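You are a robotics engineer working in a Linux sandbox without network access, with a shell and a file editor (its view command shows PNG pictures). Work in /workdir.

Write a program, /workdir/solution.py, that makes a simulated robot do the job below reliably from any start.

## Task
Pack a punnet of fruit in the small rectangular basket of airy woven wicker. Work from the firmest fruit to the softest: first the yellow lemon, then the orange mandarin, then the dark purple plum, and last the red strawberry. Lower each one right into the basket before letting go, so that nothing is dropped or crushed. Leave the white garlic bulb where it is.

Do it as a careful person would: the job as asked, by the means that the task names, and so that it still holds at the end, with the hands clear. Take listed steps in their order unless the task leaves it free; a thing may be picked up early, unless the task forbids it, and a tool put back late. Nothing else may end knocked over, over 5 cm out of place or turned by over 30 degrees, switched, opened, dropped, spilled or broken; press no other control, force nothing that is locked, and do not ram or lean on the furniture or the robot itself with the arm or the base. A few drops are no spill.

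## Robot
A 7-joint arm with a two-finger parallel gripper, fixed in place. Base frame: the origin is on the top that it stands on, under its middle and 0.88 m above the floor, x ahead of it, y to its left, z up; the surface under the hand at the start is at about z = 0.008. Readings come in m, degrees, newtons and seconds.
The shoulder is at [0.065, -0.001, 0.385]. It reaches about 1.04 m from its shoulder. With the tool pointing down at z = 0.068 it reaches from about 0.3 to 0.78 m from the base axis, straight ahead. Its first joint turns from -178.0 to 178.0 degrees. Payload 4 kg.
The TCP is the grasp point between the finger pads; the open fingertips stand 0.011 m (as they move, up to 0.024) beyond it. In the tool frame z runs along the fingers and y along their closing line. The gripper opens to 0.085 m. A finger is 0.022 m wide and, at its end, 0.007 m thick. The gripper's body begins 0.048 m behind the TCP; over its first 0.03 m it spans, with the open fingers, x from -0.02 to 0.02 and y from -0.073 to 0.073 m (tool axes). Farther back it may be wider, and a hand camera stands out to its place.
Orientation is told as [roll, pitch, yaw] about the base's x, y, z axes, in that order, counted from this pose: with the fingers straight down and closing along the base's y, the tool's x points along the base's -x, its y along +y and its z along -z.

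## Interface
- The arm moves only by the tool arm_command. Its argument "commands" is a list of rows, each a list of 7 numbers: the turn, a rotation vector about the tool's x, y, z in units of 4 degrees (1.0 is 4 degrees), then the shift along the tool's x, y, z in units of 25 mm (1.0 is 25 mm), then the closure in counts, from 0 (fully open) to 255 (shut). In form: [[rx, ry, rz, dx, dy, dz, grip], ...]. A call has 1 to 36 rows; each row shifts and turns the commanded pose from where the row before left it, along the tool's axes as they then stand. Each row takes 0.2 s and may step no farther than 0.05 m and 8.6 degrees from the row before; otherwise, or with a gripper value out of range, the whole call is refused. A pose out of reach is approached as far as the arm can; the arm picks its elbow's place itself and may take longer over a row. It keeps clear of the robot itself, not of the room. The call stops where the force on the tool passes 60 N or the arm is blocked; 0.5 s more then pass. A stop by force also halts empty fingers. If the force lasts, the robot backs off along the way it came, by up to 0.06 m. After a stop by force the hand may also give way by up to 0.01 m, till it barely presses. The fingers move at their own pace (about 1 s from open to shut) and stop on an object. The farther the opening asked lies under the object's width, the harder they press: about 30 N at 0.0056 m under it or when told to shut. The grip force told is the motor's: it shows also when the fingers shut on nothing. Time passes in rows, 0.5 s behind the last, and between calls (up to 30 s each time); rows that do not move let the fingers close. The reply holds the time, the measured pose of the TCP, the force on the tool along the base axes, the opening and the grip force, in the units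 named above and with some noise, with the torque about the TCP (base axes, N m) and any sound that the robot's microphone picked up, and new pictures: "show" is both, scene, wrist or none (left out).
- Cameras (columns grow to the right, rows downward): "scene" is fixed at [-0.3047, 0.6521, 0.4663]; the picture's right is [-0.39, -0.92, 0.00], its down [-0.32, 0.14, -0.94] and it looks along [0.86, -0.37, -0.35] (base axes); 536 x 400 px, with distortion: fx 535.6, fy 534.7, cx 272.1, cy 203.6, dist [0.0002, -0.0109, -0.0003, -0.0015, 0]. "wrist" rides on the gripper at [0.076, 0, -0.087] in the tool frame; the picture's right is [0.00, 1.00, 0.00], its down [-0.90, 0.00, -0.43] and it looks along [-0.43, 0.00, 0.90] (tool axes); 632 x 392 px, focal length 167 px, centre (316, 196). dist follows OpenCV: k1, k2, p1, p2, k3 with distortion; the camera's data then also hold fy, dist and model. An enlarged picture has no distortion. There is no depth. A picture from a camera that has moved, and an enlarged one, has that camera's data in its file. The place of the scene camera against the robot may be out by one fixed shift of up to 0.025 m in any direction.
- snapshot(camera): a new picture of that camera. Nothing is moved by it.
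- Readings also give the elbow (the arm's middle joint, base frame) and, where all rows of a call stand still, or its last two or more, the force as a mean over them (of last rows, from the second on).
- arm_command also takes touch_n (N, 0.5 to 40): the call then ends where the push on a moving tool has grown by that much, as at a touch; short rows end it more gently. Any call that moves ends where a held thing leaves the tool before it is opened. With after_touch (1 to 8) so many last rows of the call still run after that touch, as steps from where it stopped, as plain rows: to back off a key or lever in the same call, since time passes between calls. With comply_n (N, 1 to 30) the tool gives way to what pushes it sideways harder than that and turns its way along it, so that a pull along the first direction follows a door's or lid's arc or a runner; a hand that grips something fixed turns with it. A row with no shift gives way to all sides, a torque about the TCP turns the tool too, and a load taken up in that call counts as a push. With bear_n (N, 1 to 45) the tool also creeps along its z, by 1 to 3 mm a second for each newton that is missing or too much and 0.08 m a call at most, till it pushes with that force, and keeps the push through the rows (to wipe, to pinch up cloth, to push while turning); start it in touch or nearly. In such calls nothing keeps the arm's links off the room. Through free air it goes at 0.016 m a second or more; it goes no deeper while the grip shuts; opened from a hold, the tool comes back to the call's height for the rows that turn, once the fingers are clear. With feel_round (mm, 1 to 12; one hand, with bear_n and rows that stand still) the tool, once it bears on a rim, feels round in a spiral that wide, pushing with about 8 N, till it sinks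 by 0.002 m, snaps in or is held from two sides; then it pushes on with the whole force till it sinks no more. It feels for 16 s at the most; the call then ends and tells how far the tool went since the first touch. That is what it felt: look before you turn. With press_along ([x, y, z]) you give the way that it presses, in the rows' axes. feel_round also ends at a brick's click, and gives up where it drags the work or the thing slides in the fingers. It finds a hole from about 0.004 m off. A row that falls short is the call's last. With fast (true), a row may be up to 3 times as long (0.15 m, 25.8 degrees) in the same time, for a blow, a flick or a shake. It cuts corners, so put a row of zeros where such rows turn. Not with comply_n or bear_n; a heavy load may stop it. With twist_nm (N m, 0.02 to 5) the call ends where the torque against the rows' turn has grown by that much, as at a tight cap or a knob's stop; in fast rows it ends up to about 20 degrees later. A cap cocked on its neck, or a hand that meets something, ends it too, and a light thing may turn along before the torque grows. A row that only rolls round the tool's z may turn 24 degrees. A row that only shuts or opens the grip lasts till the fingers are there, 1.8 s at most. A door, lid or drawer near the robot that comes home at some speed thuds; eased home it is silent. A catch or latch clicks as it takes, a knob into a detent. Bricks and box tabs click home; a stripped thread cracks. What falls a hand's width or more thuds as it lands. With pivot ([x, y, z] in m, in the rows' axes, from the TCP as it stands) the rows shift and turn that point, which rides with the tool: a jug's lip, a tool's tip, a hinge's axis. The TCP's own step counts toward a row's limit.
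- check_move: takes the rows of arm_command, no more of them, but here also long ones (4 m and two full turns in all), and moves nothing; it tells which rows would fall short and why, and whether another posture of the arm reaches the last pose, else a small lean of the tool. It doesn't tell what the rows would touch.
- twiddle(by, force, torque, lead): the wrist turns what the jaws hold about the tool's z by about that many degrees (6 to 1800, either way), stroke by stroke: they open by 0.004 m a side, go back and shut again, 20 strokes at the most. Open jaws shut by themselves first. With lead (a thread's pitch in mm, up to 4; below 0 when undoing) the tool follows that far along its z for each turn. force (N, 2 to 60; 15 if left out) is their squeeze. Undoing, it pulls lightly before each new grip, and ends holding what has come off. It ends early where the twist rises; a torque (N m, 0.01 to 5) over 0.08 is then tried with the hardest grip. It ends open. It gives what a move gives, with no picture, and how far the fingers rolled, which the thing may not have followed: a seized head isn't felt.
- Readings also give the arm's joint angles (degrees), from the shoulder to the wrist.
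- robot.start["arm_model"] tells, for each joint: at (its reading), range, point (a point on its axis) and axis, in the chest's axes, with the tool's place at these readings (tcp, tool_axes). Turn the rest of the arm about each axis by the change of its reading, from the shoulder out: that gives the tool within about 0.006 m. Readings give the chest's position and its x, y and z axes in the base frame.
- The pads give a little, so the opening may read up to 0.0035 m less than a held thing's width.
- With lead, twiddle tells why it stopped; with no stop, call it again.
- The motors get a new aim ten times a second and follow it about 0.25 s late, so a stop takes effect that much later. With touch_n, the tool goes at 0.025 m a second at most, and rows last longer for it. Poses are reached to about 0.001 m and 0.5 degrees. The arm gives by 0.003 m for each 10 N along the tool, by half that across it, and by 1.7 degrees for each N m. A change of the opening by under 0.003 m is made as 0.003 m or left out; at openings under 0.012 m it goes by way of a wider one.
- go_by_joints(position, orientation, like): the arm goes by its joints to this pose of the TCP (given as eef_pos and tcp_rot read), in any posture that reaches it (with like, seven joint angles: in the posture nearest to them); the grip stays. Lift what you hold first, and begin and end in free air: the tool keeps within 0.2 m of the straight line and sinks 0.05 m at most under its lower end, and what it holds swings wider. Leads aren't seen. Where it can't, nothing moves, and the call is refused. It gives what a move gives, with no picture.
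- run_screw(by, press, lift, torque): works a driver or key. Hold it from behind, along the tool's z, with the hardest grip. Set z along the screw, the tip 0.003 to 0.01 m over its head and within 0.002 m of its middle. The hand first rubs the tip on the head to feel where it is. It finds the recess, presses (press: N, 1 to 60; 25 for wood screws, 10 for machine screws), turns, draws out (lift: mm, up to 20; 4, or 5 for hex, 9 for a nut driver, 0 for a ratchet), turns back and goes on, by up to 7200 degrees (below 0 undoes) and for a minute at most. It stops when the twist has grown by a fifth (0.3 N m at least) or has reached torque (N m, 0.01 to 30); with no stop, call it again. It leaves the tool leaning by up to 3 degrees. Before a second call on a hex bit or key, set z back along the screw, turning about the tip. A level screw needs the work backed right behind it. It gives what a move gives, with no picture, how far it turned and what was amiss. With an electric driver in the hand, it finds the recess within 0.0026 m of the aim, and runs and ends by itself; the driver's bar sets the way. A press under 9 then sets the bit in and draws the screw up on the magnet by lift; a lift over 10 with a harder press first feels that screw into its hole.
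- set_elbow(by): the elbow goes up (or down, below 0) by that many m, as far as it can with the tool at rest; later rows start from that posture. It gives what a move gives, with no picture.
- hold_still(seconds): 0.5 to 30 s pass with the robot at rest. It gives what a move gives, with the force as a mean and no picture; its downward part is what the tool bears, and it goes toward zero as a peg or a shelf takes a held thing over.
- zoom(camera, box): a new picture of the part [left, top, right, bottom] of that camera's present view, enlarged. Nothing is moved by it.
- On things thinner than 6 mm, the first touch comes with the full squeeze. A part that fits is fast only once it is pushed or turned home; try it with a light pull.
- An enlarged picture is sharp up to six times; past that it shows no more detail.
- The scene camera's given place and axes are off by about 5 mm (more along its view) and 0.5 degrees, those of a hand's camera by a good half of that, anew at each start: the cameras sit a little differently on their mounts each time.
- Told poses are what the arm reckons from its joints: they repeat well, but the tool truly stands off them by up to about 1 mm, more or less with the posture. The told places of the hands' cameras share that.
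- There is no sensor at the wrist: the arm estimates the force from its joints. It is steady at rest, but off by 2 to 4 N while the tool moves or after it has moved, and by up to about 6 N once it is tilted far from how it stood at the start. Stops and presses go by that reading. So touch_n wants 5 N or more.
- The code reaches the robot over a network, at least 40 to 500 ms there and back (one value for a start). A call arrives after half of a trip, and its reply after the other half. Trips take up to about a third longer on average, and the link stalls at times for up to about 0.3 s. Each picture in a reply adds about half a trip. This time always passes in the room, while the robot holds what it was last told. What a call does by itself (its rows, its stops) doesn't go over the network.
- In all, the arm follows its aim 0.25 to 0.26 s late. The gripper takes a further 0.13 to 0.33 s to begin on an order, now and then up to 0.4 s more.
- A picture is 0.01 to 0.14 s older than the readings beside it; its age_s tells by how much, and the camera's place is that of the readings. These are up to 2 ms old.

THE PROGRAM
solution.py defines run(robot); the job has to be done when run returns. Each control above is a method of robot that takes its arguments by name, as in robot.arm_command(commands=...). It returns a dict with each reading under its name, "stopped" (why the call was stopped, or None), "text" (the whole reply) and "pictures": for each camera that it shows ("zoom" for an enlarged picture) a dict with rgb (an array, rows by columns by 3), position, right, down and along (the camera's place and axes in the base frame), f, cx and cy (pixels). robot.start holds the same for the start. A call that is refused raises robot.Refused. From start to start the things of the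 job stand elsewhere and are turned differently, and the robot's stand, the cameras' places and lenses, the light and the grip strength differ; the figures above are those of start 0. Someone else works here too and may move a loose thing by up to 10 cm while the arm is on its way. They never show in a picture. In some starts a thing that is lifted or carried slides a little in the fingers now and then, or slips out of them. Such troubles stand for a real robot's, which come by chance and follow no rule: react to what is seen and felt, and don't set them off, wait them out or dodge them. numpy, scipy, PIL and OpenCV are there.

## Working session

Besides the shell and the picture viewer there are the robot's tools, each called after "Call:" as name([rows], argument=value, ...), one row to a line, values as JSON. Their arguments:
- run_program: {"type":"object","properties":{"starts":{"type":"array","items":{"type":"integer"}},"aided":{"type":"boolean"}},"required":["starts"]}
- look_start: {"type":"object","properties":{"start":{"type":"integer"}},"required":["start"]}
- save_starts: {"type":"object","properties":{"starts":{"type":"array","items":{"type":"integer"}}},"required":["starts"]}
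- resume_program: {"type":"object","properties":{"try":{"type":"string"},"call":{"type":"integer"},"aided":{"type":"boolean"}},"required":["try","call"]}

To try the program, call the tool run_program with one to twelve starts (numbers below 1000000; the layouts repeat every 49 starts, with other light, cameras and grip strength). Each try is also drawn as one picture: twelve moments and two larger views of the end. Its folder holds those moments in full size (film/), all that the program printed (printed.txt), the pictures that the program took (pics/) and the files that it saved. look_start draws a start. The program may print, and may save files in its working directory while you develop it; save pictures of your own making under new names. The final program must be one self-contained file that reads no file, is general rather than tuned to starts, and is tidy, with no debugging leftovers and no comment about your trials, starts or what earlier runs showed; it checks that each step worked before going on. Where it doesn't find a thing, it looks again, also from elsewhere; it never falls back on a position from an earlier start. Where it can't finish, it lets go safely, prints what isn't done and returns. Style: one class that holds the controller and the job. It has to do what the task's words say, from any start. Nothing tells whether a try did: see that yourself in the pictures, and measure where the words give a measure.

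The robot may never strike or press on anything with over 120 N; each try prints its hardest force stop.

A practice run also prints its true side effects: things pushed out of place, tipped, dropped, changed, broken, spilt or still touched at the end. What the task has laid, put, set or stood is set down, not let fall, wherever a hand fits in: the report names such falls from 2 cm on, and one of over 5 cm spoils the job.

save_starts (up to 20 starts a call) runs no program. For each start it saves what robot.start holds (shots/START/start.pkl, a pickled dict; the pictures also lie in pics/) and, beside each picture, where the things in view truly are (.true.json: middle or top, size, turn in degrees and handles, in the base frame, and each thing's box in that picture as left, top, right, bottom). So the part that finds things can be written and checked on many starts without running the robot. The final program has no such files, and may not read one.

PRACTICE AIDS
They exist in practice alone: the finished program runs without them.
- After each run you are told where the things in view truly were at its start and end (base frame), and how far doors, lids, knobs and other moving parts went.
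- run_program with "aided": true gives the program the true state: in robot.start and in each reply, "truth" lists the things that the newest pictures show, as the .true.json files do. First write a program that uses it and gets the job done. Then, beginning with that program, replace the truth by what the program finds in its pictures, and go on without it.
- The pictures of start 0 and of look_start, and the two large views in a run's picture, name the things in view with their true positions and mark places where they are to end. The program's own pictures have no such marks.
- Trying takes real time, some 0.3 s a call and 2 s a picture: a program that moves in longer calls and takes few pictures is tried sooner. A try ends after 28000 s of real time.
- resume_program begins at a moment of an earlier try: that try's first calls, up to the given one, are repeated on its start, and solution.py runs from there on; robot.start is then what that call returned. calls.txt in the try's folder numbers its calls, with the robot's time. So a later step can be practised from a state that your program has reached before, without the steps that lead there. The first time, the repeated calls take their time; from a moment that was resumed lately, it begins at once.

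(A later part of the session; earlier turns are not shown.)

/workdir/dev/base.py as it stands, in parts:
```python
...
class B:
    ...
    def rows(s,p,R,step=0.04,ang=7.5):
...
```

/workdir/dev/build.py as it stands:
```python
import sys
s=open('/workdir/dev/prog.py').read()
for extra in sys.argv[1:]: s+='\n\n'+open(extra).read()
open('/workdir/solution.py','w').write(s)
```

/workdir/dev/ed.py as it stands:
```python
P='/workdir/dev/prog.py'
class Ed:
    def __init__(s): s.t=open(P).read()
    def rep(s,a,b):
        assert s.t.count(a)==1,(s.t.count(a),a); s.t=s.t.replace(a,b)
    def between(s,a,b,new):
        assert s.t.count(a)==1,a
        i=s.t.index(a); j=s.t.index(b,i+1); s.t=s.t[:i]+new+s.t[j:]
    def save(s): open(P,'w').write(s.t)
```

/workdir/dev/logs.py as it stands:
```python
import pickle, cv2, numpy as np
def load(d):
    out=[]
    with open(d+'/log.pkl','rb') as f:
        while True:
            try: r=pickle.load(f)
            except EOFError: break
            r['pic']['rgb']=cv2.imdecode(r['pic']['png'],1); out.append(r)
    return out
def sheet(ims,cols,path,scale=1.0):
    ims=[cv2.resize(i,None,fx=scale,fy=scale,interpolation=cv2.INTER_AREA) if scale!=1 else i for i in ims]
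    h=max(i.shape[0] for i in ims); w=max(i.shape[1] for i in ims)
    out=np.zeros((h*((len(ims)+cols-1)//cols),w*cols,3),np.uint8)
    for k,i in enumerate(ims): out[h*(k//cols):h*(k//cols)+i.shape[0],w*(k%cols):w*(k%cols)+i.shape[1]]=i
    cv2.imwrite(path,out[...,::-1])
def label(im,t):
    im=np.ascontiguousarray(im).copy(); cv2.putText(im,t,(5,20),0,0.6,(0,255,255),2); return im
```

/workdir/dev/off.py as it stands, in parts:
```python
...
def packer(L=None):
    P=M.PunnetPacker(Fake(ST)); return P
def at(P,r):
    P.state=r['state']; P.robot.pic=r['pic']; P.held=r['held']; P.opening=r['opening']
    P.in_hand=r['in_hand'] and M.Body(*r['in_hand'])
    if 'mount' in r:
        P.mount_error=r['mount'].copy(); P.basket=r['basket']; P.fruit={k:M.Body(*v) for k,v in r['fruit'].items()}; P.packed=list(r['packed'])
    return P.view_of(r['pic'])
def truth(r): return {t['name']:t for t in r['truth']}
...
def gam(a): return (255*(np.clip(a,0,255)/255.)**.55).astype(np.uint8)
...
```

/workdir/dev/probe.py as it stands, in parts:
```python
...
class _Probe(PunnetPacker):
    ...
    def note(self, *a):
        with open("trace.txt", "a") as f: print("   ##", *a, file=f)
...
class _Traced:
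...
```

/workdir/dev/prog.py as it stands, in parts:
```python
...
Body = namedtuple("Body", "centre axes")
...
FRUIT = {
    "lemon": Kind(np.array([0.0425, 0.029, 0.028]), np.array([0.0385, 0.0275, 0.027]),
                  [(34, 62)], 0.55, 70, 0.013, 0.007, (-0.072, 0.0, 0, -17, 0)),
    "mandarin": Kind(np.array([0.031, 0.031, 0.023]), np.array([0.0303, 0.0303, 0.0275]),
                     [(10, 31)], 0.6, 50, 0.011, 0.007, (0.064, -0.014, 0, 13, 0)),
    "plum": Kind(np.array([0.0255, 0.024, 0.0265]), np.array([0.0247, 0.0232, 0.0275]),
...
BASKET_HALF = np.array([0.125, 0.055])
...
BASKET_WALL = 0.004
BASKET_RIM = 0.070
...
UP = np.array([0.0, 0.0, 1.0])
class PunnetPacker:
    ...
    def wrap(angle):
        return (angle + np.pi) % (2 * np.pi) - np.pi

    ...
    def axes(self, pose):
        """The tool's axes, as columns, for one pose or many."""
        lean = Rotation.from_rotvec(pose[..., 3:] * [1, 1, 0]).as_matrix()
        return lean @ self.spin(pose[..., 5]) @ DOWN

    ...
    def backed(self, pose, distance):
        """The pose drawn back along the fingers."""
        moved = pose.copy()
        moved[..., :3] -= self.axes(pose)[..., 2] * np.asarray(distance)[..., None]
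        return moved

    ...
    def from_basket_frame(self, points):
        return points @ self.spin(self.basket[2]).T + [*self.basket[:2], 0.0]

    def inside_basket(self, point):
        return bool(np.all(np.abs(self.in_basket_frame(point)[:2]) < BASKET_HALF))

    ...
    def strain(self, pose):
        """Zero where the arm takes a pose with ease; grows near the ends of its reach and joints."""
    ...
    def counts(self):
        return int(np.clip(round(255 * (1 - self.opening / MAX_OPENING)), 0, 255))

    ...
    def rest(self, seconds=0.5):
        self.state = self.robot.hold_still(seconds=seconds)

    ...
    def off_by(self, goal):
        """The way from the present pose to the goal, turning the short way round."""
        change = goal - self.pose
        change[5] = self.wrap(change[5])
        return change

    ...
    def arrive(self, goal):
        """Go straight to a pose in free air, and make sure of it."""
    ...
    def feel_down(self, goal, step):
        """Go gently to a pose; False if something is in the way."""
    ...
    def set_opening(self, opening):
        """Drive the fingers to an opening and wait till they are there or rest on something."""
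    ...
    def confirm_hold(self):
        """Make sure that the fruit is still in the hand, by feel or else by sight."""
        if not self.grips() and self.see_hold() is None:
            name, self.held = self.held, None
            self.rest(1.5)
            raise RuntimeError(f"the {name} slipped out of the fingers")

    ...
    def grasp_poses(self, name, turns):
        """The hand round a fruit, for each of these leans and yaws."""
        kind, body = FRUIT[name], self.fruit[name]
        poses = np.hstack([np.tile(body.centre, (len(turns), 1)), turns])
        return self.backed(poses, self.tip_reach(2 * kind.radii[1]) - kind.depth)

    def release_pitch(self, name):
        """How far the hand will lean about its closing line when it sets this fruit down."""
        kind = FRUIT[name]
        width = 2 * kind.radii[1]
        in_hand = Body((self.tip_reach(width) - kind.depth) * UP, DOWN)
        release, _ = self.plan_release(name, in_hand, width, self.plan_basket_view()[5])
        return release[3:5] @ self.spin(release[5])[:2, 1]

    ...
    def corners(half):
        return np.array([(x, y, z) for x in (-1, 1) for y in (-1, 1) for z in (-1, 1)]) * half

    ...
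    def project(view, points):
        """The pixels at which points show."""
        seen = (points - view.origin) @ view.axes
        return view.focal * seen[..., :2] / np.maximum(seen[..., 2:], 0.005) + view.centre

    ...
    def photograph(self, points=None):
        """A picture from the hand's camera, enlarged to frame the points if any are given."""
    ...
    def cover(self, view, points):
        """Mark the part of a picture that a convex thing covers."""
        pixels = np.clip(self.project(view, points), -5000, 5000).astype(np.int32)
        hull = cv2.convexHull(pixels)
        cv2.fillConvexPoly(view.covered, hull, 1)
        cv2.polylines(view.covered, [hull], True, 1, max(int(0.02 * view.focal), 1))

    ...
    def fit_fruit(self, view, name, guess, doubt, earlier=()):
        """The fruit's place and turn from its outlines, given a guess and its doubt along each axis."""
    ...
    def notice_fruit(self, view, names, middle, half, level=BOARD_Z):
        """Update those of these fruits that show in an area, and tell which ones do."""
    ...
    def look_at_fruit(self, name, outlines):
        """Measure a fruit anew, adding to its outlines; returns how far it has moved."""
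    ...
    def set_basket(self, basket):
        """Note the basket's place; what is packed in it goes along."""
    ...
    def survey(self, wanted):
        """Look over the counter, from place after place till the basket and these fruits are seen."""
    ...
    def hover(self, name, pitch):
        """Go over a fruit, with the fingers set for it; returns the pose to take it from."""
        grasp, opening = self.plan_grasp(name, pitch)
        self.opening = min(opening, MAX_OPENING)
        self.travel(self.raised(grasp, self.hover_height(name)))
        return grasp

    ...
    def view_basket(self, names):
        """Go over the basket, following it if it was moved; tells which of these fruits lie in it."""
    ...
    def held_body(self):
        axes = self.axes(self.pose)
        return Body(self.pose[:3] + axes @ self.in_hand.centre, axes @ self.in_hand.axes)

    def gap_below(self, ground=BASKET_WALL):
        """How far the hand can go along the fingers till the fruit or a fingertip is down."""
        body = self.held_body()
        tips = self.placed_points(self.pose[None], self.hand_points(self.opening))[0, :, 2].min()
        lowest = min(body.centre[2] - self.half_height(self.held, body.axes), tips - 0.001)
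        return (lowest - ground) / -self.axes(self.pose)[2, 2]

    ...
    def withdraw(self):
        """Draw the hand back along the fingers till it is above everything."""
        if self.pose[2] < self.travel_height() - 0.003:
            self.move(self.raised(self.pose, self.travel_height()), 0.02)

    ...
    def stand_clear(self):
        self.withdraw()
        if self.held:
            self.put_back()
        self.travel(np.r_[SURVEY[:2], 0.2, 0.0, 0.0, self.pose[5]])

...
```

Call:
run_program(starts=[66,68,1000,2009,3001,4030,5010,6035,7020,8001])

```text
start 66: the program ran to its end; ended at 157 s after 118 calls; force stops 0; side effects: none; picture: runs/026_start66/film.png
truly, at the start (base frame, m): lemon middle [0.424, 0.382, 0.036], turned 146.0 degrees; condiment basket middle [0.479, 0.202, 0.035], turned 4.0 degrees; mandarin middle [0.315, 0.587, 0.031], turned -152.0 degrees; plum middle [0.311, 0.367, 0.035], turned 62.0 degrees; strawberry middle [0.554, 0.581, 0.021], turned -46.0 degrees; garlic middle [0.3, 0.23, 0.023], turned -90.0 degrees
truly, at the end (base frame, m): lemon middle [0.545, 0.211, 0.032], turned 99.0 degrees; condiment basket middle [0.479, 0.202, 0.035], turned 4.0 degrees; mandarin middle [0.411, 0.21, 0.027], turned 156.0 degrees; plum middle [0.475, 0.183, 0.031], turned 126.0 degrees; strawberry middle [0.48, 0.228, 0.017], turned 171.0 degrees; red mug middle [0.619, 0.395, 0.058], turned -60.0 degrees; garlic middle [0.3, 0.23, 0.023], turned -90.0 degrees; small glass middle [0.62, 0.5, 0.036], turned -90.0 degrees
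truly, parts that move: toaster lever slides from 0 (shut) to 76 (open) mm: -0 at the start, -0 to -0 on the way, -0 at the end
All four fruits are in the basket.

start 68: the program ran to its end; ended at 184 s after 123 calls; force stops 0; side effects: none; picture: runs/026_start68/film.png
truly, at the start (base frame, m): lemon middle [0.457, 0.346, 0.036], turned 58.0 degrees; condiment basket middle [0.662, 0.12, 0.035], turned -90.0 degrees; mandarin middle [0.518, 0.526, 0.031], turned 23.0 degrees; plum middle [0.32, 0.52, 0.035], turned -169.0 degrees; strawberry middle [0.391, 0.57, 0.021], turned 82.0 degrees; garlic middle [0.3, 0.23, 0.023], turned -90.0 degrees
truly, at the end (base frame, m): lemon middle [0.662, 0.05, 0.033], turned -176.0 degrees; condiment basket middle [0.662, 0.12, 0.035], turned -90.0 degrees; mandarin middle [0.649, 0.187, 0.027], turned -139.0 degrees; plum middle [0.683, 0.127, 0.031], turned 25.0 degrees; strawberry middle [0.637, 0.117, 0.017], turned 12.0 degrees; red mug middle [0.619, 0.395, 0.058], turned -60.0 degrees; garlic middle [0.3, 0.23, 0.023], turned -90.0 degrees; small glass middle [0.62, 0.5, 0.036], turned -90.0 degrees
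All four fruits are in the basket.

start 1000: the program ran to its end; ended at 161 s after 120 calls; force stops 0; side effects: none; picture: runs/026_start1000/film.png
truly, at the start (base frame, m): lemon middle [0.531, 0.534, 0.036], turned 75.0 degrees; condiment basket middle [0.561, 0.169, 0.035], turned 163.0 degrees; mandarin middle [0.35, 0.431, 0.031], turned -73.0 degrees; plum middle [0.305, 0.336, 0.035], turned -125.0 degrees; strawberry middle [0.298, 0.639, 0.021], turned -82.0 degrees; garlic middle [0.3, 0.23, 0.023], turned -90.0 degrees
truly, at the end (base frame, m): lemon middle [0.633, 0.146, 0.033], turned -101.0 degrees; condiment basket middle [0.561, 0.169, 0.035], turned 163.0 degrees; mandarin middle [0.493, 0.173, 0.027], turned -92.0 degrees; plum middle [0.564, 0.193, 0.031], turned -117.0 degrees; strawberry middle [0.558, 0.144, 0.017], turned -141.0 degrees; red mug middle [0.619, 0.395, 0.058], turned -60.0 degrees; garlic middle [0.3, 0.23, 0.023], turned -90.0 degrees; small glass middle [0.62, 0.5, 0.036], turned -90.0 degrees
truly, parts that move: tap lever turns from 0 (shut) to 28 (open) degrees: -0 at the start, -0 to -0 on the way, -0 at the end; toaster lever slides from 0 (shut) to 76 (open) mm: -0 at the start, -0 to -0 on the way, -0 at the end; corner drawer slides from 0 (shut) to 288 (open) mm: 0 at the start, 0 to 0 on the way, 0 at the end
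All four fruits are in the basket.

start 2009: the program ran to its end; ended at 212 s after 123 calls; force stops 0; side effects: none; picture: runs/026_start2009/film.png
truly, at the start (base frame, m): lemon middle [0.405, 0.503, 0.036], turned 131.0 degrees; condiment basket middle [0.565, 0.173, 0.035], turned -157.0 degrees; mandarin middle [0.435, 0.642, 0.031], turned 16.0 degrees; plum middle [0.287, 0.554, 0.035], turned 84.0 degrees; strawberry middle [0.318, 0.356, 0.021], turned 24.0 degrees; garlic middle [0.3, 0.23, 0.023], turned -90.0 degrees; toaster lever middle [0.359, -0.187, 0.157], slid to -0.0 (shut 0.0, open 0.076); toaster middle [0.379, -0.163, 0.125], turned -40.0 degrees
truly, at the end (base frame, m): lemon middle [0.626, 0.203, 0.032], turned 118.0 degrees; condiment basket middle [0.565, 0.173, 0.035], turned -157.0 degrees; mandarin middle [0.495, 0.159, 0.027], turned -114.0 degrees; plum middle [0.566, 0.151, 0.031], turned -52.0 degrees; strawberry middle [0.555, 0.196, 0.017], turned 12.0 degrees; red mug middle [0.619, 0.395, 0.058], turned -60.0 degrees; small glass middle [0.62, 0.5, 0.036], turned -90.0 degrees; garlic middle [0.3, 0.23, 0.023], turned -90.0 degrees
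truly, parts that move: toaster lever slides from 0 (shut) to 76 (open) mm: -0 at the start, -0 to -0 on the way, -0 at the end; tap spout turns from -10 (shut) to 70 (open) degrees: 0 at the start, 0 to 0 on the way, 0 at the end
All four fruits are in the basket.

start 3001: the program ran to its end; ended at 188 s after 123 calls; force stops 0; side effects: none; picture: runs/026_start3001/film.png
truly, at the start (base frame, m): lemon middle [0.338, 0.538, 0.036], turned -163.0 degrees; condiment basket middle [0.662, 0.12, 0.035], turned -90.0 degrees; mandarin middle [0.477, 0.626, 0.031], turned 72.0 degrees; plum middle [0.387, 0.429, 0.035], turned -106.0 degrees; strawberry middle [0.258, 0.413, 0.021], turned -46.0 degrees; garlic middle [0.3, 0.23, 0.023], turned -90.0 degrees; toaster lever middle [0.359, -0.187, 0.157], slid to -0.0 (shut 0.0, open 0.076); toaster middle [0.379, -0.163, 0.125], turned -40.0 degrees; red mug middle [0.619, 0.395, 0.058], turned -60.0 degrees
truly, at the end (base frame, m): lemon middle [0.668, 0.054, 0.032], turned 7.0 degrees; condiment basket middle [0.662, 0.12, 0.035], turned -90.0 degrees; mandarin middle [0.647, 0.187, 0.027], turned 8.0 degrees; plum middle [0.684, 0.127, 0.031], turned 158.0 degrees; strawberry middle [0.642, 0.118, 0.017], turned -87.0 degrees; red mug middle [0.619, 0.395, 0.058], turned -60.0 degrees; garlic middle [0.3, 0.23, 0.023], turned -90.0 degrees; small glass middle [0.62, 0.5, 0.036], turned -90.0 degrees
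truly, parts that move: toaster lever slides from 0 (shut) to 76 (open) mm: -0 at the start, -0 to -0 on the way, -0 at the end; tap spout turns from -10 (shut) to 70 (open) degrees: 0 at the start, 0 to 0 on the way, 0 at the end
All four fruits are in the basket.

start 4030: the program ran to its end; ended at 170 s after 121 calls; force stops 0; side effects: none; picture: runs/026_start4030/film.png
truly, at the start (base frame, m): lemon middle [0.338, 0.538, 0.036], turned -163.0 degrees; condiment basket middle [0.662, 0.12, 0.035], turned -90.0 degrees; mandarin middle [0.477, 0.626, 0.031], turned 72.0 degrees; plum middle [0.387, 0.429, 0.035], turned -106.0 degrees; strawberry middle [0.258, 0.413, 0.021], turned -46.0 degrees; garlic middle [0.3, 0.23, 0.023], turned -90.0 degrees; red mug middle [0.619, 0.395, 0.058], turned -60.0 degrees
truly, at the end (base frame, m): lemon middle [0.666, 0.052, 0.032], turned 3.0 degrees; condiment basket middle [0.662, 0.12, 0.035], turned -90.0 degrees; mandarin middle [0.648, 0.186, 0.027], turned -1.0 degrees; plum middle [0.685, 0.123, 0.031], turned 157.0 degrees; strawberry middle [0.64, 0.115, 0.017], turned -88.0 degrees; red mug middle [0.619, 0.395, 0.058], turned -60.0 degrees; garlic middle [0.3, 0.23, 0.023], turned -90.0 degrees; small glass middle [0.62, 0.5, 0.036], turned -90.0 degrees
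All four fruits are in the basket.

start 5010: the program ran to its end; ended at 209 s after 123 calls; force stops 0; side effects: none; picture: runs/026_start5010/film.png
truly, at the start (base frame, m): lemon middle [0.338, 0.538, 0.036], turned -163.0 degrees; condiment basket middle [0.662, 0.12, 0.035], turned -90.0 degrees; mandarin middle [0.477, 0.626, 0.031], turned 72.0 degrees; plum middle [0.387, 0.429, 0.035], turned -106.0 degrees; strawberry middle [0.258, 0.413, 0.021], turned -46.0 degrees; red mug middle [0.619, 0.395, 0.058], turned -60.0 degrees; garlic middle [0.3, 0.23, 0.023], turned -90.0 degrees; small glass middle [0.62, 0.5, 0.036], turned -90.0 degrees
truly, at the end (base frame, m): lemon middle [0.666, 0.054, 0.032], turned 0.0 degrees; condiment basket middle [0.662, 0.12, 0.035], turned -90.0 degrees; mandarin middle [0.645, 0.186, 0.027], turned -26.0 degrees; plum middle [0.685, 0.127, 0.031], turned 156.0 degrees; strawberry middle [0.642, 0.117, 0.017], turned -89.0 degrees; red mug middle [0.619, 0.395, 0.058], turned -60.0 degrees; small glass middle [0.62, 0.5, 0.036], turned -90.0 degrees; garlic middle [0.3, 0.23, 0.023], turned -90.0 degrees
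truly, parts that move: tap lever turns from 0 (shut) to 28 (open) degrees: -0 at the start, -0 to -0 on the way, -0 at the end; tap spout turns from -10 (shut) to 70 (open) degrees: 0 at the start, 0 to 0 on the way, 0 at the end
All four fruits are in the basket.

start 6035: the program ran to its end; ended at 175 s after 123 calls; force stops 0; side effects: none; picture: runs/026_start6035/film.png
truly, at the start (base frame, m): lemon middle [0.24, 0.487, 0.036], turned 87.0 degrees; condiment basket middle [0.536, 0.166, 0.035], turned 19.0 degrees; mandarin middle [0.429, 0.673, 0.031], turned 36.0 degrees; plum middle [0.42, 0.488, 0.035], turned 36.0 degrees; strawberry middle [0.535, 0.547, 0.021], turned 80.0 degrees; garlic middle [0.3, 0.23, 0.023], turned -90.0 degrees; red mug middle [0.619, 0.395, 0.058], turned -60.0 degrees
truly, at the end (base frame, m): lemon middle [0.602, 0.185, 0.033], turned -68.0 degrees; condiment basket middle [0.536, 0.166, 0.035], turned 19.0 degrees; mandarin middle [0.467, 0.159, 0.027], turned -91.0 degrees; plum middle [0.537, 0.145, 0.031], turned -66.0 degrees; strawberry middle [0.532, 0.194, 0.017], turned -21.0 degrees; red mug middle [0.619, 0.395, 0.058], turned -60.0 degrees; garlic middle [0.3, 0.23, 0.023], turned -90.0 degrees; small glass middle [0.62, 0.5, 0.036], turned -90.0 degrees
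truly, parts that move: toaster lever slides from 0 (shut) to 76 (open) mm: -0 at the start, -0 to -0 on the way, -0 at the end
All four fruits are in the basket.

start 7020: the program ran to its end; ended at 172 s after 125 calls; force stops 0; side effects: none; picture: runs/026_start7020/film.png
truly, at the start (base frame, m): lemon middle [0.41, 0.353, 0.036], turned -147.0 degrees; condiment basket middle [0.662, 0.12, 0.035], turned -90.0 degrees; mandarin middle [0.458, 0.506, 0.031], turned -79.0 degrees; plum middle [0.377, 0.442, 0.035], turned 95.0 degrees; strawberry middle [0.377, 0.564, 0.021], turned 146.0 degrees; red mug middle [0.619, 0.395, 0.058], turned -60.0 degrees; garlic middle [0.3, 0.23, 0.023], turned -90.0 degrees; small glass middle [0.62, 0.5, 0.036], turned -90.0 degrees
truly, at the end (base frame, m): lemon middle [0.67, 0.053, 0.032], turned 0.0 degrees; condiment basket middle [0.662, 0.12, 0.035], turned -90.0 degrees; mandarin middle [0.649, 0.187, 0.027], turned -129.0 degrees; plum middle [0.684, 0.125, 0.031], turned 36.0 degrees; strawberry middle [0.639, 0.116, 0.017], turned 74.0 degrees; red mug middle [0.619, 0.395, 0.058], turned -60.0 degrees; garlic middle [0.3, 0.23, 0.023], turned -90.0 degrees; small glass middle [0.62, 0.5, 0.036], turned -90.0 degrees
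All four fruits are in the basket.

start 8001: the program ran to its end; ended at 182 s after 121 calls; force stops 0; side effects: none; picture: runs/026_start8001/film.png
truly, at the start (base frame, m): lemon middle [0.468, 0.399, 0.036], turned 53.0 degrees; condiment basket middle [0.558, 0.179, 0.035], turned 9.0 degrees; mandarin middle [0.435, 0.567, 0.031], turned 129.0 degrees; plum middle [0.266, 0.533, 0.035], turned -41.0 degrees; strawberry middle [0.373, 0.677, 0.021], turned -4.0 degrees; garlic middle [0.3, 0.23, 0.023], turned -90.0 degrees; red mug middle [0.619, 0.395, 0.058], turned -60.0 degrees
truly, at the end (base frame, m): lemon middle [0.626, 0.187, 0.033], turned -79.0 degrees; condiment basket middle [0.558, 0.179, 0.035], turned 9.0 degrees; mandarin middle [0.489, 0.18, 0.027], turned 82.0 degrees; plum middle [0.556, 0.157, 0.031], turned -79.0 degrees; strawberry middle [0.559, 0.205, 0.017], turned -153.0 degrees; red mug middle [0.619, 0.395, 0.058], turned -60.0 degrees; garlic middle [0.3, 0.23, 0.023], turned -90.0 degrees; small glass middle [0.62, 0.5, 0.036], turned -90.0 degrees
All four fruits are in the basket.
```

```bash
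cd /workdir; cp dev/prog.py dev/prog_v2.py; cat > dev/e3.py <<'E'
import sys; sys.path.insert(0,'dev')
from ed import Ed
e=Ed()
e.rep('''        self.failed_grasps = []

''','''        self.failed_grasps = []
        self.blocked_descents = 0
        self.slipped = False

''')
e.rep('''            name, self.held = self.held, None
            self.rest(1.5)
''','''            name, self.held, self.slipped = self.held, None, True
            self.rest(1.5)
''')
e.rep('''        if clear < -0.006 or self.strain(pose) > 0.012:''','''        if clear < (0.0 if inside else -0.006) or self.strain(pose) > 0.012:''')
e.rep('''        starts, rays = np.hsplit(outline[outline[:, 6] > 0.5, :6], 2)
''','''        sharp = outline[:, 6] >= min(0.5, np.quantile(outline[:, 6], 0.7))
        starts, rays = np.hsplit(outline[sharp, :6], 2)
''')
e.rep('''        view = self.photograph(old.centre + self.corners(reach))
        body = self.find_fruit''','''        view = self.photograph(old.centre + self.corners(reach))
        if self.inside_basket(old.centre):
            view = self.through_mouth(view)
        body = self.find_fruit''')
e.between('''    def notice_contents(self, view, names):''','''    # ------------------------------------------------------------------ surveying''','''    def rim_corners(self, inset=0.0):
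        return self.from_basket_frame(self.corners([*(BASKET_HALF - inset), 0.0]) + UP * BASKET_RIM)

    def through_mouth(self, view):
        """The picture with all but the basket's inside covered."""
        mouth = view._replace(covered=np.zeros_like(view.covered))
        self.cover(mouth, self.rim_corners(0.007))
        return view._replace(covered=view.covered | (1 - mouth.covered))

    def notice_contents(self, view, names):
        """Update those of these fruits that show in the basket, and tell which ones do."""
        inside = self.through_mouth(view)
        return self.notice_fruit(inside, names, self.basket, BASKET_HALF[0], BASKET_WALL)

''')
e.rep('''            box = self.corners([*BASKET_HALF, 0.0]) + UP * BASKET_RIM
            self.cover(view, self.from_basket_frame(box))
''','''            self.cover(view, self.rim_corners())
''')
e.rep('''        self.cover(view, self.from_basket_frame(self.corners([*BASKET_HALF, 0.0]) + UP * BASKET_RIM))
''','''        self.cover(view, self.rim_corners())
''')
e.between('''    def pick(self, name):''','''        body, axes = self.fruit[name], self.axes(self.pose)
''','''    def aim(self, name, outlines):
        """Find a fruit from over it, following it if it was moved; returns the pose to take it from."""
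        # The plum stands on its end and would roll away if it were set down tilted.
        pitch = self.release_pitch(name) if name == "plum" else 0.0
        grasp = self.hover(name, pitch)
        expected = self.fruit[name].centre
        if not self.inside_basket(expected):
            self.notice_loose(self.photograph(), expected, 0.13)
        if np.linalg.norm(self.fruit[name].centre - expected) > 0.02:
            grasp = self.hover(name, pitch)
        for _ in range(3):
            self.look_at_fruit(name, outlines)
            before, grasp = grasp, self.hover(name, pitch)
            if abs(self.wrap(grasp[5] - before[5])) < 0.3:
                break
        return grasp

    def reach_round(self, name, grasp, outlines):
        """Bring the fingers down round a fruit, looking anew on the way unless the basket hides it."""
        kind = FRUIT[name]
        for back in (kind.radii[2] + kind.depth + 0.012, 0.0, 0.0, 0.0):
            if back:
                self.arrive(self.backed(grasp, back))
            elif not self.feel_down(grasp, 0.005):
                self.failed_grasps.append(grasp)
                raise RuntimeError(f"the fingers met something beside the {name}")
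            in_view = not self.inside_basket(self.fruit[name].centre)
            if in_view and self.look_at_fruit(name, outlines) > 0.008:
                raise RuntimeError(f"the {name} has moved")
            grasp = self.grasp_poses(name, grasp[None, 3:])[0]
            if not back and np.linalg.norm(self.off_by(grasp)[:3]) < 0.0025:
                return

    def pick(self, name):
        """Take a fruit gently, and lift it."""
        outlines = []
        self.reach_round(name, self.aim(name, outlines), outlines)
''')
e.rep('''            self.failed_grasps.append(grasp)
            self.set_opening(self.opening + 0.018)''','''            self.failed_grasps.append(self.pose)
            self.set_opening(self.opening + 0.018)''')
e.rep('''        if self.gap_below() > 0.015:
            raise''','''        if self.gap_below() > (0.015 if self.blocked_descents < 2 else 0.04):
            self.blocked_descents += 1
            raise''')
e.between('''    def locate(self, name):''','''    def stand_clear(self):''','''    def notice_loose(self, view, middle, half):
        """Update the fruits still to be packed that show outside the basket, and tell which do."""
        self.cover(view, self.rim_corners())
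        return self.notice_fruit(view, [name for name in FRUIT if name not in self.packed], middle, half)

    def locate(self, name):
        """Find a fruit that has got away: from where the hand is, or else from high up."""
        view = self.photograph()
        seen = self.notice_contents(view, self.packed + [name]) + self.notice_loose(view, self.pose, 0.2)
        if name not in seen and name in self.survey([name]):
            raise LookupError(f"the {name} is nowhere to be seen")
        if self.inside_basket(self.fruit[name].centre):
            self.view_basket(self.packed + [name])

    def pack(self, name):
        """Get one fruit into the basket, starting afresh after each setback."""
        self.failed_grasps, self.blocked_descents = [], 0
        for _ in range(12):
            try:
                self.withdraw()
                if not self.held:
                    if name not in self.fruit:
                        self.locate(name)
                    if self.slipped or not self.inside_basket(self.fruit[name].centre):
                        self.slipped = False
                        self.pick(name)
                if self.held:
                    self.place()
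                if name not in self.view_basket(self.packed + [name]) and name in self.survey([name]):
                    print(f"{name}: it was last seen in the basket, but is hidden now")
                if self.inside_basket(self.fruit[name].centre):
                    self.packed.append(name)
                    return
            except (RuntimeError, self.robot.Refused) as setback:
                print(f"{name}: {setback}")
        raise RuntimeError(f"the {name} could not be packed")

''')
e.save()
E
python3 dev/e3.py
cat > dev/fault.py <<'E'
class _Faulty(_Probe):
    """Development only: injects drops and wrong beliefs."""
    def __init__(self, robot):
        super().__init__(robot)
        import fcntl, json
        with open("/workdir/dev/faults.json", "r+") as f:
            fcntl.flock(f, fcntl.LOCK_EX); q = json.load(f); self.faults = q.pop(0) if q else {}
            f.seek(0); f.truncate(); json.dump(q, f)
        print("faults", self.faults); self.phase = None; self.rng = np.random.default_rng(int(abs(robot.start["eef_pos"][0]) * 1e4))
    def command(self, rows, **o):
        import sys
        f, names = sys._getframe(), []
        while f: names.append(f.f_code.co_name); f = f.f_back
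        want = self.faults.get(self.held)
        phase = ("lift" if "pick" in names else "carry" if "view_basket" in names else "slot" if "hover_over_slot" in names else "down" if "feel_down" in names else None)
        if want and want[0] == phase:
            del self.faults[self.held]
            k = max(1, int(len(rows) * want[1]))
            self.robot.arm_command(commands=np.asarray(rows[:k], float).tolist(), **o)
            self.robot.arm_command(commands=[[0] * 6 + [max(self.counts() - 45, 0)]])
            self.robot.hold_still(seconds=0.5)
            self.state = dict(self.robot.arm_command(commands=[[0] * 6 + [self.counts()]]), stopped="the held thing left the tool")
            self.note("DROP", self.held, phase); self.rest(); self.confirm_hold(); self.state["stopped"] = "left"
            return
        super().command(rows, **o)
    def place(self):
        want = self.faults.get(self.held)
        if want and want[0] == "basket":
            del self.faults[self.held]; self.set_basket(self.basket + want[1]); self.note("BASKET")
        if want and want[0] == "slide":
            del self.faults[self.held]; d = np.array(want[1]); self.in_hand = Body(self.in_hand.centre - d, self.in_hand.axes); self.shown_in_hand = self.shown_in_hand - d
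        super().place()
    def pick(self, name):
        want = self.faults.get(name)
        if want and want[0] == "moved":
            del self.faults[name]; b = self.fruit[name]; self.fruit[name] = Body(b.centre + want[1], b.axes)
        super().pick(name)

def run(robot):
    _Faulty(_Traced(robot)).run()
E
cat > dev/faults.json <<'E'
[{"lemon":["lift",0.9],"plum":["slot",1.0]},
 {"mandarin":["carry",0.4],"strawberry":["down",0.5]},
 {"lemon":["slot",1.0],"plum":["lift",0.5],"strawberry":["carry",0.5]},
 {"lemon":["basket",[-0.06,0.05,0.2]],"mandarin":["down",0.4],"plum":["carry",0.5],"strawberry":["slide",[0,0,0.006]]},
 {"lemon":["moved",[0.07,0.06,0]],"mandarin":["slot",1.0],"plum":["basket",[0.0,-0.09,0.0]],"strawberry":["lift",0.9]},
 {"lemon":["carry",0.5],"mandarin":["slide",[0.003,0,0.008]],"plum":["down",0.5],"strawberry":["slot",1.0]}]
E
python3 dev/build.py dev/probe.py dev/fault.py; python3 -c "import solution"
```

```text
(no output)
```

Call:
run_program(starts=[147,148,149,150,151,159], aided=true)

```text
start 147: the program ran to its end; ended at 241 s after 171 calls; force stops 0; side effects: strawberry was dropped, not set down; picture: runs/027_start147/film.png
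truly, at the start (base frame, m): lemon middle [0.405, 0.503, 0.036], turned 131.0 degrees; condiment basket middle [0.565, 0.173, 0.035], turned -157.0 degrees; mandarin middle [0.435, 0.642, 0.031], turned 16.0 degrees; plum middle [0.287, 0.554, 0.035], turned 84.0 degrees; strawberry middle [0.318, 0.356, 0.021], turned 24.0 degrees; garlic middle [0.3, 0.23, 0.023], turned -90.0 degrees; red mug middle [0.619, 0.395, 0.058], turned -60.0 degrees
truly, at the end (base frame, m): lemon middle [0.624, 0.199, 0.032], turned 120.0 degrees; condiment basket middle [0.565, 0.173, 0.035], turned -157.0 degrees; mandarin middle [0.497, 0.161, 0.027], turned -109.0 degrees; plum middle [0.561, 0.156, 0.031], turned -36.0 degrees; strawberry middle [0.572, 0.192, 0.017], turned 119.0 degrees; red mug middle [0.619, 0.395, 0.058], turned -60.0 degrees; garlic middle [0.3, 0.23, 0.023], turned -90.0 degrees; small glass middle [0.62, 0.5, 0.036], turned -90.0 degrees
truly, parts that move: toaster lever slides from 0 (shut) to 76 (open) mm: -0 at the start, -0 to -0 on the way, -0 at the end
faults {'lemon': ['carry', 0.5], 'mandarin': ['slide', [0.003, 0, 0.008]], 'plum': ['down', 0.5], 'strawberry': ['slot', 1.0]}
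lemon: the lemon slipped out of the fingers
slid mandarin 7.5 [-0.7, -0.5, 2.5]
plum: the plum slipped out of the fingers
slid plum 9.7 [2.3, -4.0, 6.6]
strawberry: the strawberry slipped out of the fingers
strawberry: there is no way to get at the strawberry
All four fruits are in the basket.

start 148: the program ran to its end; ended at 246 s after 174 calls; force stops 0; side effects: none; picture: runs/027_start148/film.png
truly, at the start (base frame, m): lemon middle [0.331, 0.469, 0.036], turned 3.0 degrees; condiment basket middle [0.662, 0.12, 0.035], turned -90.0 degrees; mandarin middle [0.244, 0.639, 0.031], turned 115.0 degrees; plum middle [0.356, 0.326, 0.035], turned -62.0 degrees; strawberry middle [0.484, 0.678, 0.021], turned 30.0 degrees; garlic middle [0.3, 0.23, 0.023], turned -90.0 degrees; red mug middle [0.619, 0.395, 0.058], turned -60.0 degrees
truly, at the end (base frame, m): lemon middle [0.666, 0.05, 0.033], turned -177.0 degrees; condiment basket middle [0.662, 0.12, 0.035], turned -90.0 degrees; mandarin middle [0.647, 0.186, 0.027], turned 35.0 degrees; plum middle [0.685, 0.127, 0.031], turned 165.0 degrees; strawberry middle [0.645, 0.117, 0.017], turned 168.0 degrees; red mug middle [0.619, 0.395, 0.058], turned -60.0 degrees; small glass middle [0.62, 0.5, 0.036], turned -90.0 degrees; garlic middle [0.3, 0.23, 0.023], turned -90.0 degrees
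truly, parts that move: tap spout turns from -10 (shut) to 70 (open) degrees: 0 at the start, 0 to 0 on the way, 0 at the end
faults {'lemon': ['moved', [0.07, 0.06, 0]], 'mandarin': ['slot', 1.0], 'plum': ['basket', [0.0, -0.09, 0.0]], 'strawberry': ['lift', 0.9]}
mandarin: the mandarin slipped out of the fingers
strawberry: the strawberry slipped out of the fingers
All four fruits are in the basket.

start 149: the program ran to its end; ended at 270 s after 177 calls; force stops 0; side effects: none; picture: runs/027_start149/film.png
truly, at the start (base frame, m): lemon middle [0.243, 0.49, 0.036], turned 72.0 degrees; condiment basket middle [0.541, 0.145, 0.035], turned 5.0 degrees; mandarin middle [0.427, 0.614, 0.031], turned 161.0 degrees; plum middle [0.403, 0.524, 0.035], turned -153.0 degrees; strawberry middle [0.304, 0.357, 0.021], turned -94.0 degrees; toaster lever middle [0.359, -0.187, 0.157], slid to -0.0 (shut 0.0, open 0.076); toaster middle [0.379, -0.163, 0.125], turned -40.0 degrees; garlic middle [0.3, 0.23, 0.023], turned -90.0 degrees; toaster board middle [0.365, -0.18, 0.015], turned -130.0 degrees
truly, at the end (base frame, m): lemon middle [0.609, 0.148, 0.033], turned -83.0 degrees; condiment basket middle [0.541, 0.145, 0.035], turned 5.0 degrees; mandarin middle [0.475, 0.149, 0.027], turned 129.0 degrees; plum middle [0.53, 0.126, 0.026], turned 174.0 degrees; strawberry middle [0.54, 0.172, 0.017], turned -103.0 degrees; red mug middle [0.619, 0.395, 0.058], turned -60.0 degrees; garlic middle [0.3, 0.23, 0.023], turned -90.0 degrees; small glass middle [0.62, 0.5, 0.036], turned -90.0 degrees
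truly, parts that move: toaster lever slides from 0 (shut) to 76 (open) mm: -0 at the start, -0 to -0 on the way, -0 at the end; tap lever turns from 0 (shut) to 28 (open) degrees: -0 at the start, -0 to -0 on the way, -0 at the end; tap spout turns from -10 (shut) to 70 (open) degrees: 0 at the start, 0 to 0 on the way, 0 at the end
faults {'lemon': ['basket', [-0.06, 0.05, 0.2]], 'mandarin': ['down', 0.4], 'plum': ['carry', 0.5], 'strawberry': ['slide', [0, 0, 0.006]]}
mandarin: the mandarin slipped out of the fingers
plum: the plum slipped out of the fingers
slid plum 6.5 [3.0, -5.7, 8.9]
slid strawberry 3.5 [0.8, -2.9, 4.4]
tight strawberry 1.4
All four fruits are in the basket.

start 150: the program ran to its end; ended at 232 s after 165 calls; force stops 0; side effects: none; picture: runs/027_start150/film.png
truly, at the start (base frame, m): lemon middle [0.408, 0.467, 0.036], turned -58.0 degrees; condiment basket middle [0.528, 0.171, 0.035], turned -27.0 degrees; mandarin middle [0.578, 0.671, 0.031], turned 12.0 degrees; plum middle [0.291, 0.474, 0.035], turned -45.0 degrees; strawberry middle [0.32, 0.405, 0.021], turned -41.0 degrees; toaster middle [0.379, -0.163, 0.125], turned -40.0 degrees; garlic middle [0.3, 0.23, 0.023], turned -90.0 degrees; toaster board middle [0.365, -0.18, 0.015], turned -130.0 degrees
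truly, at the end (base frame, m): lemon middle [0.596, 0.136, 0.03], turned -112.0 degrees; condiment basket middle [0.528, 0.171, 0.035], turned -28.0 degrees; mandarin middle [0.455, 0.187, 0.027], turned 1.0 degrees; plum middle [0.533, 0.192, 0.031], turned -119.0 degrees; strawberry middle [0.519, 0.147, 0.017], turned -63.0 degrees; red mug middle [0.619, 0.395, 0.058], turned -60.0 degrees; garlic middle [0.3, 0.23, 0.023], turned -90.0 degrees; small glass middle [0.62, 0.5, 0.036], turned -90.0 degrees
truly, parts that move: tap lever turns from 0 (shut) to 28 (open) degrees: -0 at the start, -0 to -0 on the way, -0 at the end; tap spout turns from -10 (shut) to 70 (open) degrees: 0 at the start, 0 to 0 on the way, 0 at the end
faults {'lemon': ['lift', 0.9], 'plum': ['slot', 1.0]}
lemon: the lemon slipped out of the fingers
plum: the plum slipped out of the fingers
All four fruits are in the basket.

start 151: the program ran to its end; ended at 226 s after 165 calls; force stops 0; side effects: none; picture: runs/027_start151/film.png
truly, at the start (base frame, m): lemon middle [0.509, 0.359, 0.036], turned -98.0 degrees; condiment basket middle [0.574, 0.15, 0.035], turned -170.0 degrees; mandarin middle [0.432, 0.608, 0.031], turned -128.0 degrees; plum middle [0.258, 0.417, 0.035], turned -33.0 degrees; strawberry middle [0.41, 0.348, 0.021], turned -39.0 degrees; red mug middle [0.619, 0.395, 0.058], turned -60.0 degrees; garlic middle [0.3, 0.23, 0.023], turned -90.0 degrees; small glass middle [0.62, 0.5, 0.036], turned -90.0 degrees
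truly, at the end (base frame, m): lemon middle [0.664, 0.158, 0.032], turned -108.0 degrees; condiment basket middle [0.576, 0.149, 0.035], turned -170.0 degrees; mandarin middle [0.507, 0.152, 0.027], turned 162.0 degrees; plum middle [0.572, 0.132, 0.025], turned 0.0 degrees; strawberry middle [0.579, 0.174, 0.018], turned -126.0 degrees; red mug middle [0.619, 0.395, 0.058], turned -60.0 degrees; garlic middle [0.3, 0.23, 0.023], turned -90.0 degrees; small glass middle [0.62, 0.5, 0.036], turned -90.0 degrees
faults {'lemon': ['slot', 1.0], 'plum': ['lift', 0.5], 'strawberry': ['carry', 0.5]}
lemon: the lemon slipped out of the fingers
lemon: there is no way to get at the lemon
plum: the plum slipped out of the fingers
strawberry: the strawberry slipped out of the fingers
All four fruits are in the basket.

start 159: the program ran to its end; ended at 254 s after 167 calls; force stops 0; side effects: strawberry was dropped, not set down; picture: runs/027_start159/film.png
truly, at the start (base frame, m): lemon middle [0.338, 0.538, 0.036], turned -163.0 degrees; condiment basket middle [0.662, 0.12, 0.035], turned -90.0 degrees; mandarin middle [0.477, 0.626, 0.031], turned 72.0 degrees; plum middle [0.387, 0.429, 0.035], turned -106.0 degrees; strawberry middle [0.258, 0.413, 0.021], turned -46.0 degrees; garlic middle [0.3, 0.23, 0.023], turned -90.0 degrees; toaster middle [0.379, -0.163, 0.125], turned -40.0 degrees; red mug middle [0.619, 0.395, 0.058], turned -60.0 degrees
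truly, at the end (base frame, m): lemon middle [0.666, 0.055, 0.032], turned 0.0 degrees; condiment basket middle [0.662, 0.12, 0.035], turned -90.0 degrees; mandarin middle [0.659, 0.186, 0.027], turned -157.0 degrees; plum middle [0.685, 0.127, 0.031], turned 75.0 degrees; strawberry middle [0.634, 0.093, 0.017], turned 55.0 degrees; red mug middle [0.619, 0.395, 0.058], turned -60.0 degrees; garlic middle [0.3, 0.23, 0.023], turned -90.0 degrees; small glass middle [0.62, 0.5, 0.036], turned -90.0 degrees
truly, parts that move: tap spout turns from -10 (shut) to 70 (open) degrees: 0 at the start, 0 to 0 on the way, 0 at the end
faults {'mandarin': ['carry', 0.4], 'strawberry': ['down', 0.5]}
mandarin: the arm was stopped: left
mandarin: the mandarin slipped out of the fingers
strawberry: the strawberry slipped out of the fingers
strawberry: there is no way to get at the strawberry
All four fruits are in the basket.
```

```bash
cd /workdir; for s in 147 149 151; do echo == $s; grep '##' runs/027_start$s/trace.txt | grep -A14 'DROP plum' | cut -c1-170; done; cat > dev/y5.py <<'E'
from off import *
ims=[]
for s in (147,149,151):
    L=load(f'/workdir/runs/027_start{s}'); P=packer()
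    R=[r for r in L if (r['tag']=='see_hold' and r['held']=='plum') or (r['tag']=='look_at_fruit' and r['packed']==['lemon','mandarin'])][-6:]
    for r in R:
        v=at(P,r); im=gam(v.rgb).copy(); T=truth(r).get('plum')
        if T: cv2.circle(im,tuple(P.project(v,np.array(T['centre'])).round().astype(int).tolist()),4,(0,255,0),-1); print(s,r['tag'],{k:T[k] for k in T if k not in('name','box')})
        if r['held']:
            b,o,sh=P.fit_fruit(v,'plum',P.held_body(),[0.005]*3)
            for l in o:
                if l[6]>0.1: cv2.circle(im,tuple(P.project(v,l[:3]+0.1*l[3:6]).round().astype(int).tolist()),2,(0,int(255*l[6]),255),-1)
        ims.append(cv2.resize(im,(260,240)))
sheet(ims,6,'/workdir/pics/a.png')
E
cd dev; python3 y5.py | cut -c1-150 | awk 'NR%3==0'
```

```text
== 147
   ## DROP plum down
   ## basket [-0.2, 0.2] {'lemon': [-1.4, 3.0, 0.0], 'mandarin': [-0.8, 1.8, -0.0], 'plum': [-1.2, 2.2, -0.5]}
   ## room plum 5.8 tilt 9
   ## look plum 0.9 [-1.1, 1.3, -0.3] 24
   ## squeeze plum 49.3 0.0456 9.5
   ## basket [-0.7, 0.0] {'lemon': [-1.1, 3.0, 0.0], 'mandarin': [-0.4, 1.9, -0.0]}
   ## hold plum 9.7 [2.3, -4.0, 6.6] 8.2
   ## room plum 6.0 tilt 3
   ## hold plum 0.0 [2.8, -4.0, 6.9] 8.1
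   ## basket [-0.5, -0.4] {'lemon': [-1.4, 2.9, 0.0], 'mandarin': [-0.7, 1.9, -0.0], 'plum': [-1.6, 2.2, -0.5]}
   ## look strawberry 0.3 [-0.7, -0.1, 0.5] -4
   ## look strawberry 0.4 [-0.6, -0.3, 0.5] -3
   ## look strawberry 0.6 [-0.7, -0.4, 0.5] -1
   ## squeeze strawberry 28.9 0.0267 6.9
   ## basket [-0.7, 0.0] {'lemon': [-1.7, 2.9, 0.0], 'mandarin': [-1.2, 1.8, -0.0], 'plum': [-2.0, 2.0, -0.5]}
== 149
   ## DROP plum carry
   ## room plum 5.8 tilt 7
   ## look plum 1.6 [1.7, 1.5, 4.6] -44
   ## look plum 0.8 [2.0, 1.5, 4.7] -52
   ## look plum 1.3 [2.3, 1.3, 4.9] -63
   ## look plum 3.3 [2.5, 1.3, 4.9] -57
   ## squeeze plum 49.1 0.0464 15.1
   ## basket [-0.4, -0.9] {'lemon': [1.4, -1.9, -1.0], 'mandarin': [-0.4, 0.2, -0.1]}
   ## hold plum 6.5 [3.0, -5.7, 8.9] 15.4
   ## room plum 6.2 tilt 9
   ## hold plum 0.0 [3.3, -2.1, 10.4] 14.8
   ## basket [-0.9, -0.9] {'lemon': [1.2, -1.9, -1.0], 'mandarin': [-0.6, 0.2, -0.1], 'plum': [1.6, 1.3, 4.5]}
   ## look strawberry 0.3 [0.5, 1.0, 0.5] -14
   ## look strawberry 0.4 [0.7, 1.0, 0.5] -12
   ## look strawberry 0.1 [0.7, 1.0, 0.4] -13
== 151
   ## DROP plum lift
   ## room plum 7.8 tilt 6
   ## look plum 0.4 [0.3, -3.6, 5.7] -62
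   ## look plum 0.4 [0.2, -3.9, 6.0] -59
   ## look plum 2.4 [0.6, -5.0, 5.9] -50
   ## squeeze plum 48.0 0.044 13.5
   ## basket [-1.2, -0.4] {'lemon': [-2.2, -1.3, 0.0], 'mandarin': [-0.2, 0.0, -0.1]}
   ## hold plum 0.0 [-1.1, -4.1, 5.7] 13.6
   ## room plum 7.7 tilt 0
   ## hold plum 0.0 [-0.1, -4.6, 5.5] 13.9
   ## basket [0.9, -0.5] {'lemon': [-2.4, -1.3, 0.0], 'mandarin': [-0.0, 0.1, -0.1], 'plum': [0.0, -0.0, 5.5]}
   ## look strawberry 0.3 [-1.0, -0.2, 0.5] -3
   ## look strawberry 0.1 [-1.0, -0.2, 0.4] -3
   ## look strawberry 0.4 [-1.1, -0.1, 0.4] -6
   ## squeeze strawberry 26.6 0.0241 9.7
147 look_at_fruit {'centre': [0.562, 0.149, 0.031], 'size': [0.051, 0.048, 0.053], 'yaw': -34.0, 'tilt': 15, 'foot_top_z': [-0.003, 0.064]}
147 see_hold {'centre': [0.556, 0.161, 0.11], 'size': [0.051, 0.048, 0.053], 'yaw': -37.0, 'tilt': 19, 'foot_top_z': [0.074, 0.145]}
149 look_at_fruit {'centre': [0.437, 0.344, 0.03], 'size': [0.051, 0.048, 0.053], 'yaw': 167.0, 'tilt': 102, 'foot_top_z': [-0.008, 0.068]}
149 see_hold {'centre': [0.526, 0.148, 0.108], 'size': [0.051, 0.048, 0.053], 'yaw': 177.0, 'tilt': 93, 'foot_top_z': [0.074, 0.143]}
151 look_at_fruit {'centre': [0.279, 0.475, 0.029], 'size': [0.051, 0.048, 0.053], 'yaw': -5.0, 'tilt': 102, 'foot_top_z': [-0.009, 0.067]}
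151 see_hold {'centre': [0.57, 0.14, 0.11], 'size': [0.051, 0.048, 0.053], 'yaw': -1.0, 'tilt': 102, 'foot_top_z': [0.072, 0.148]}
```

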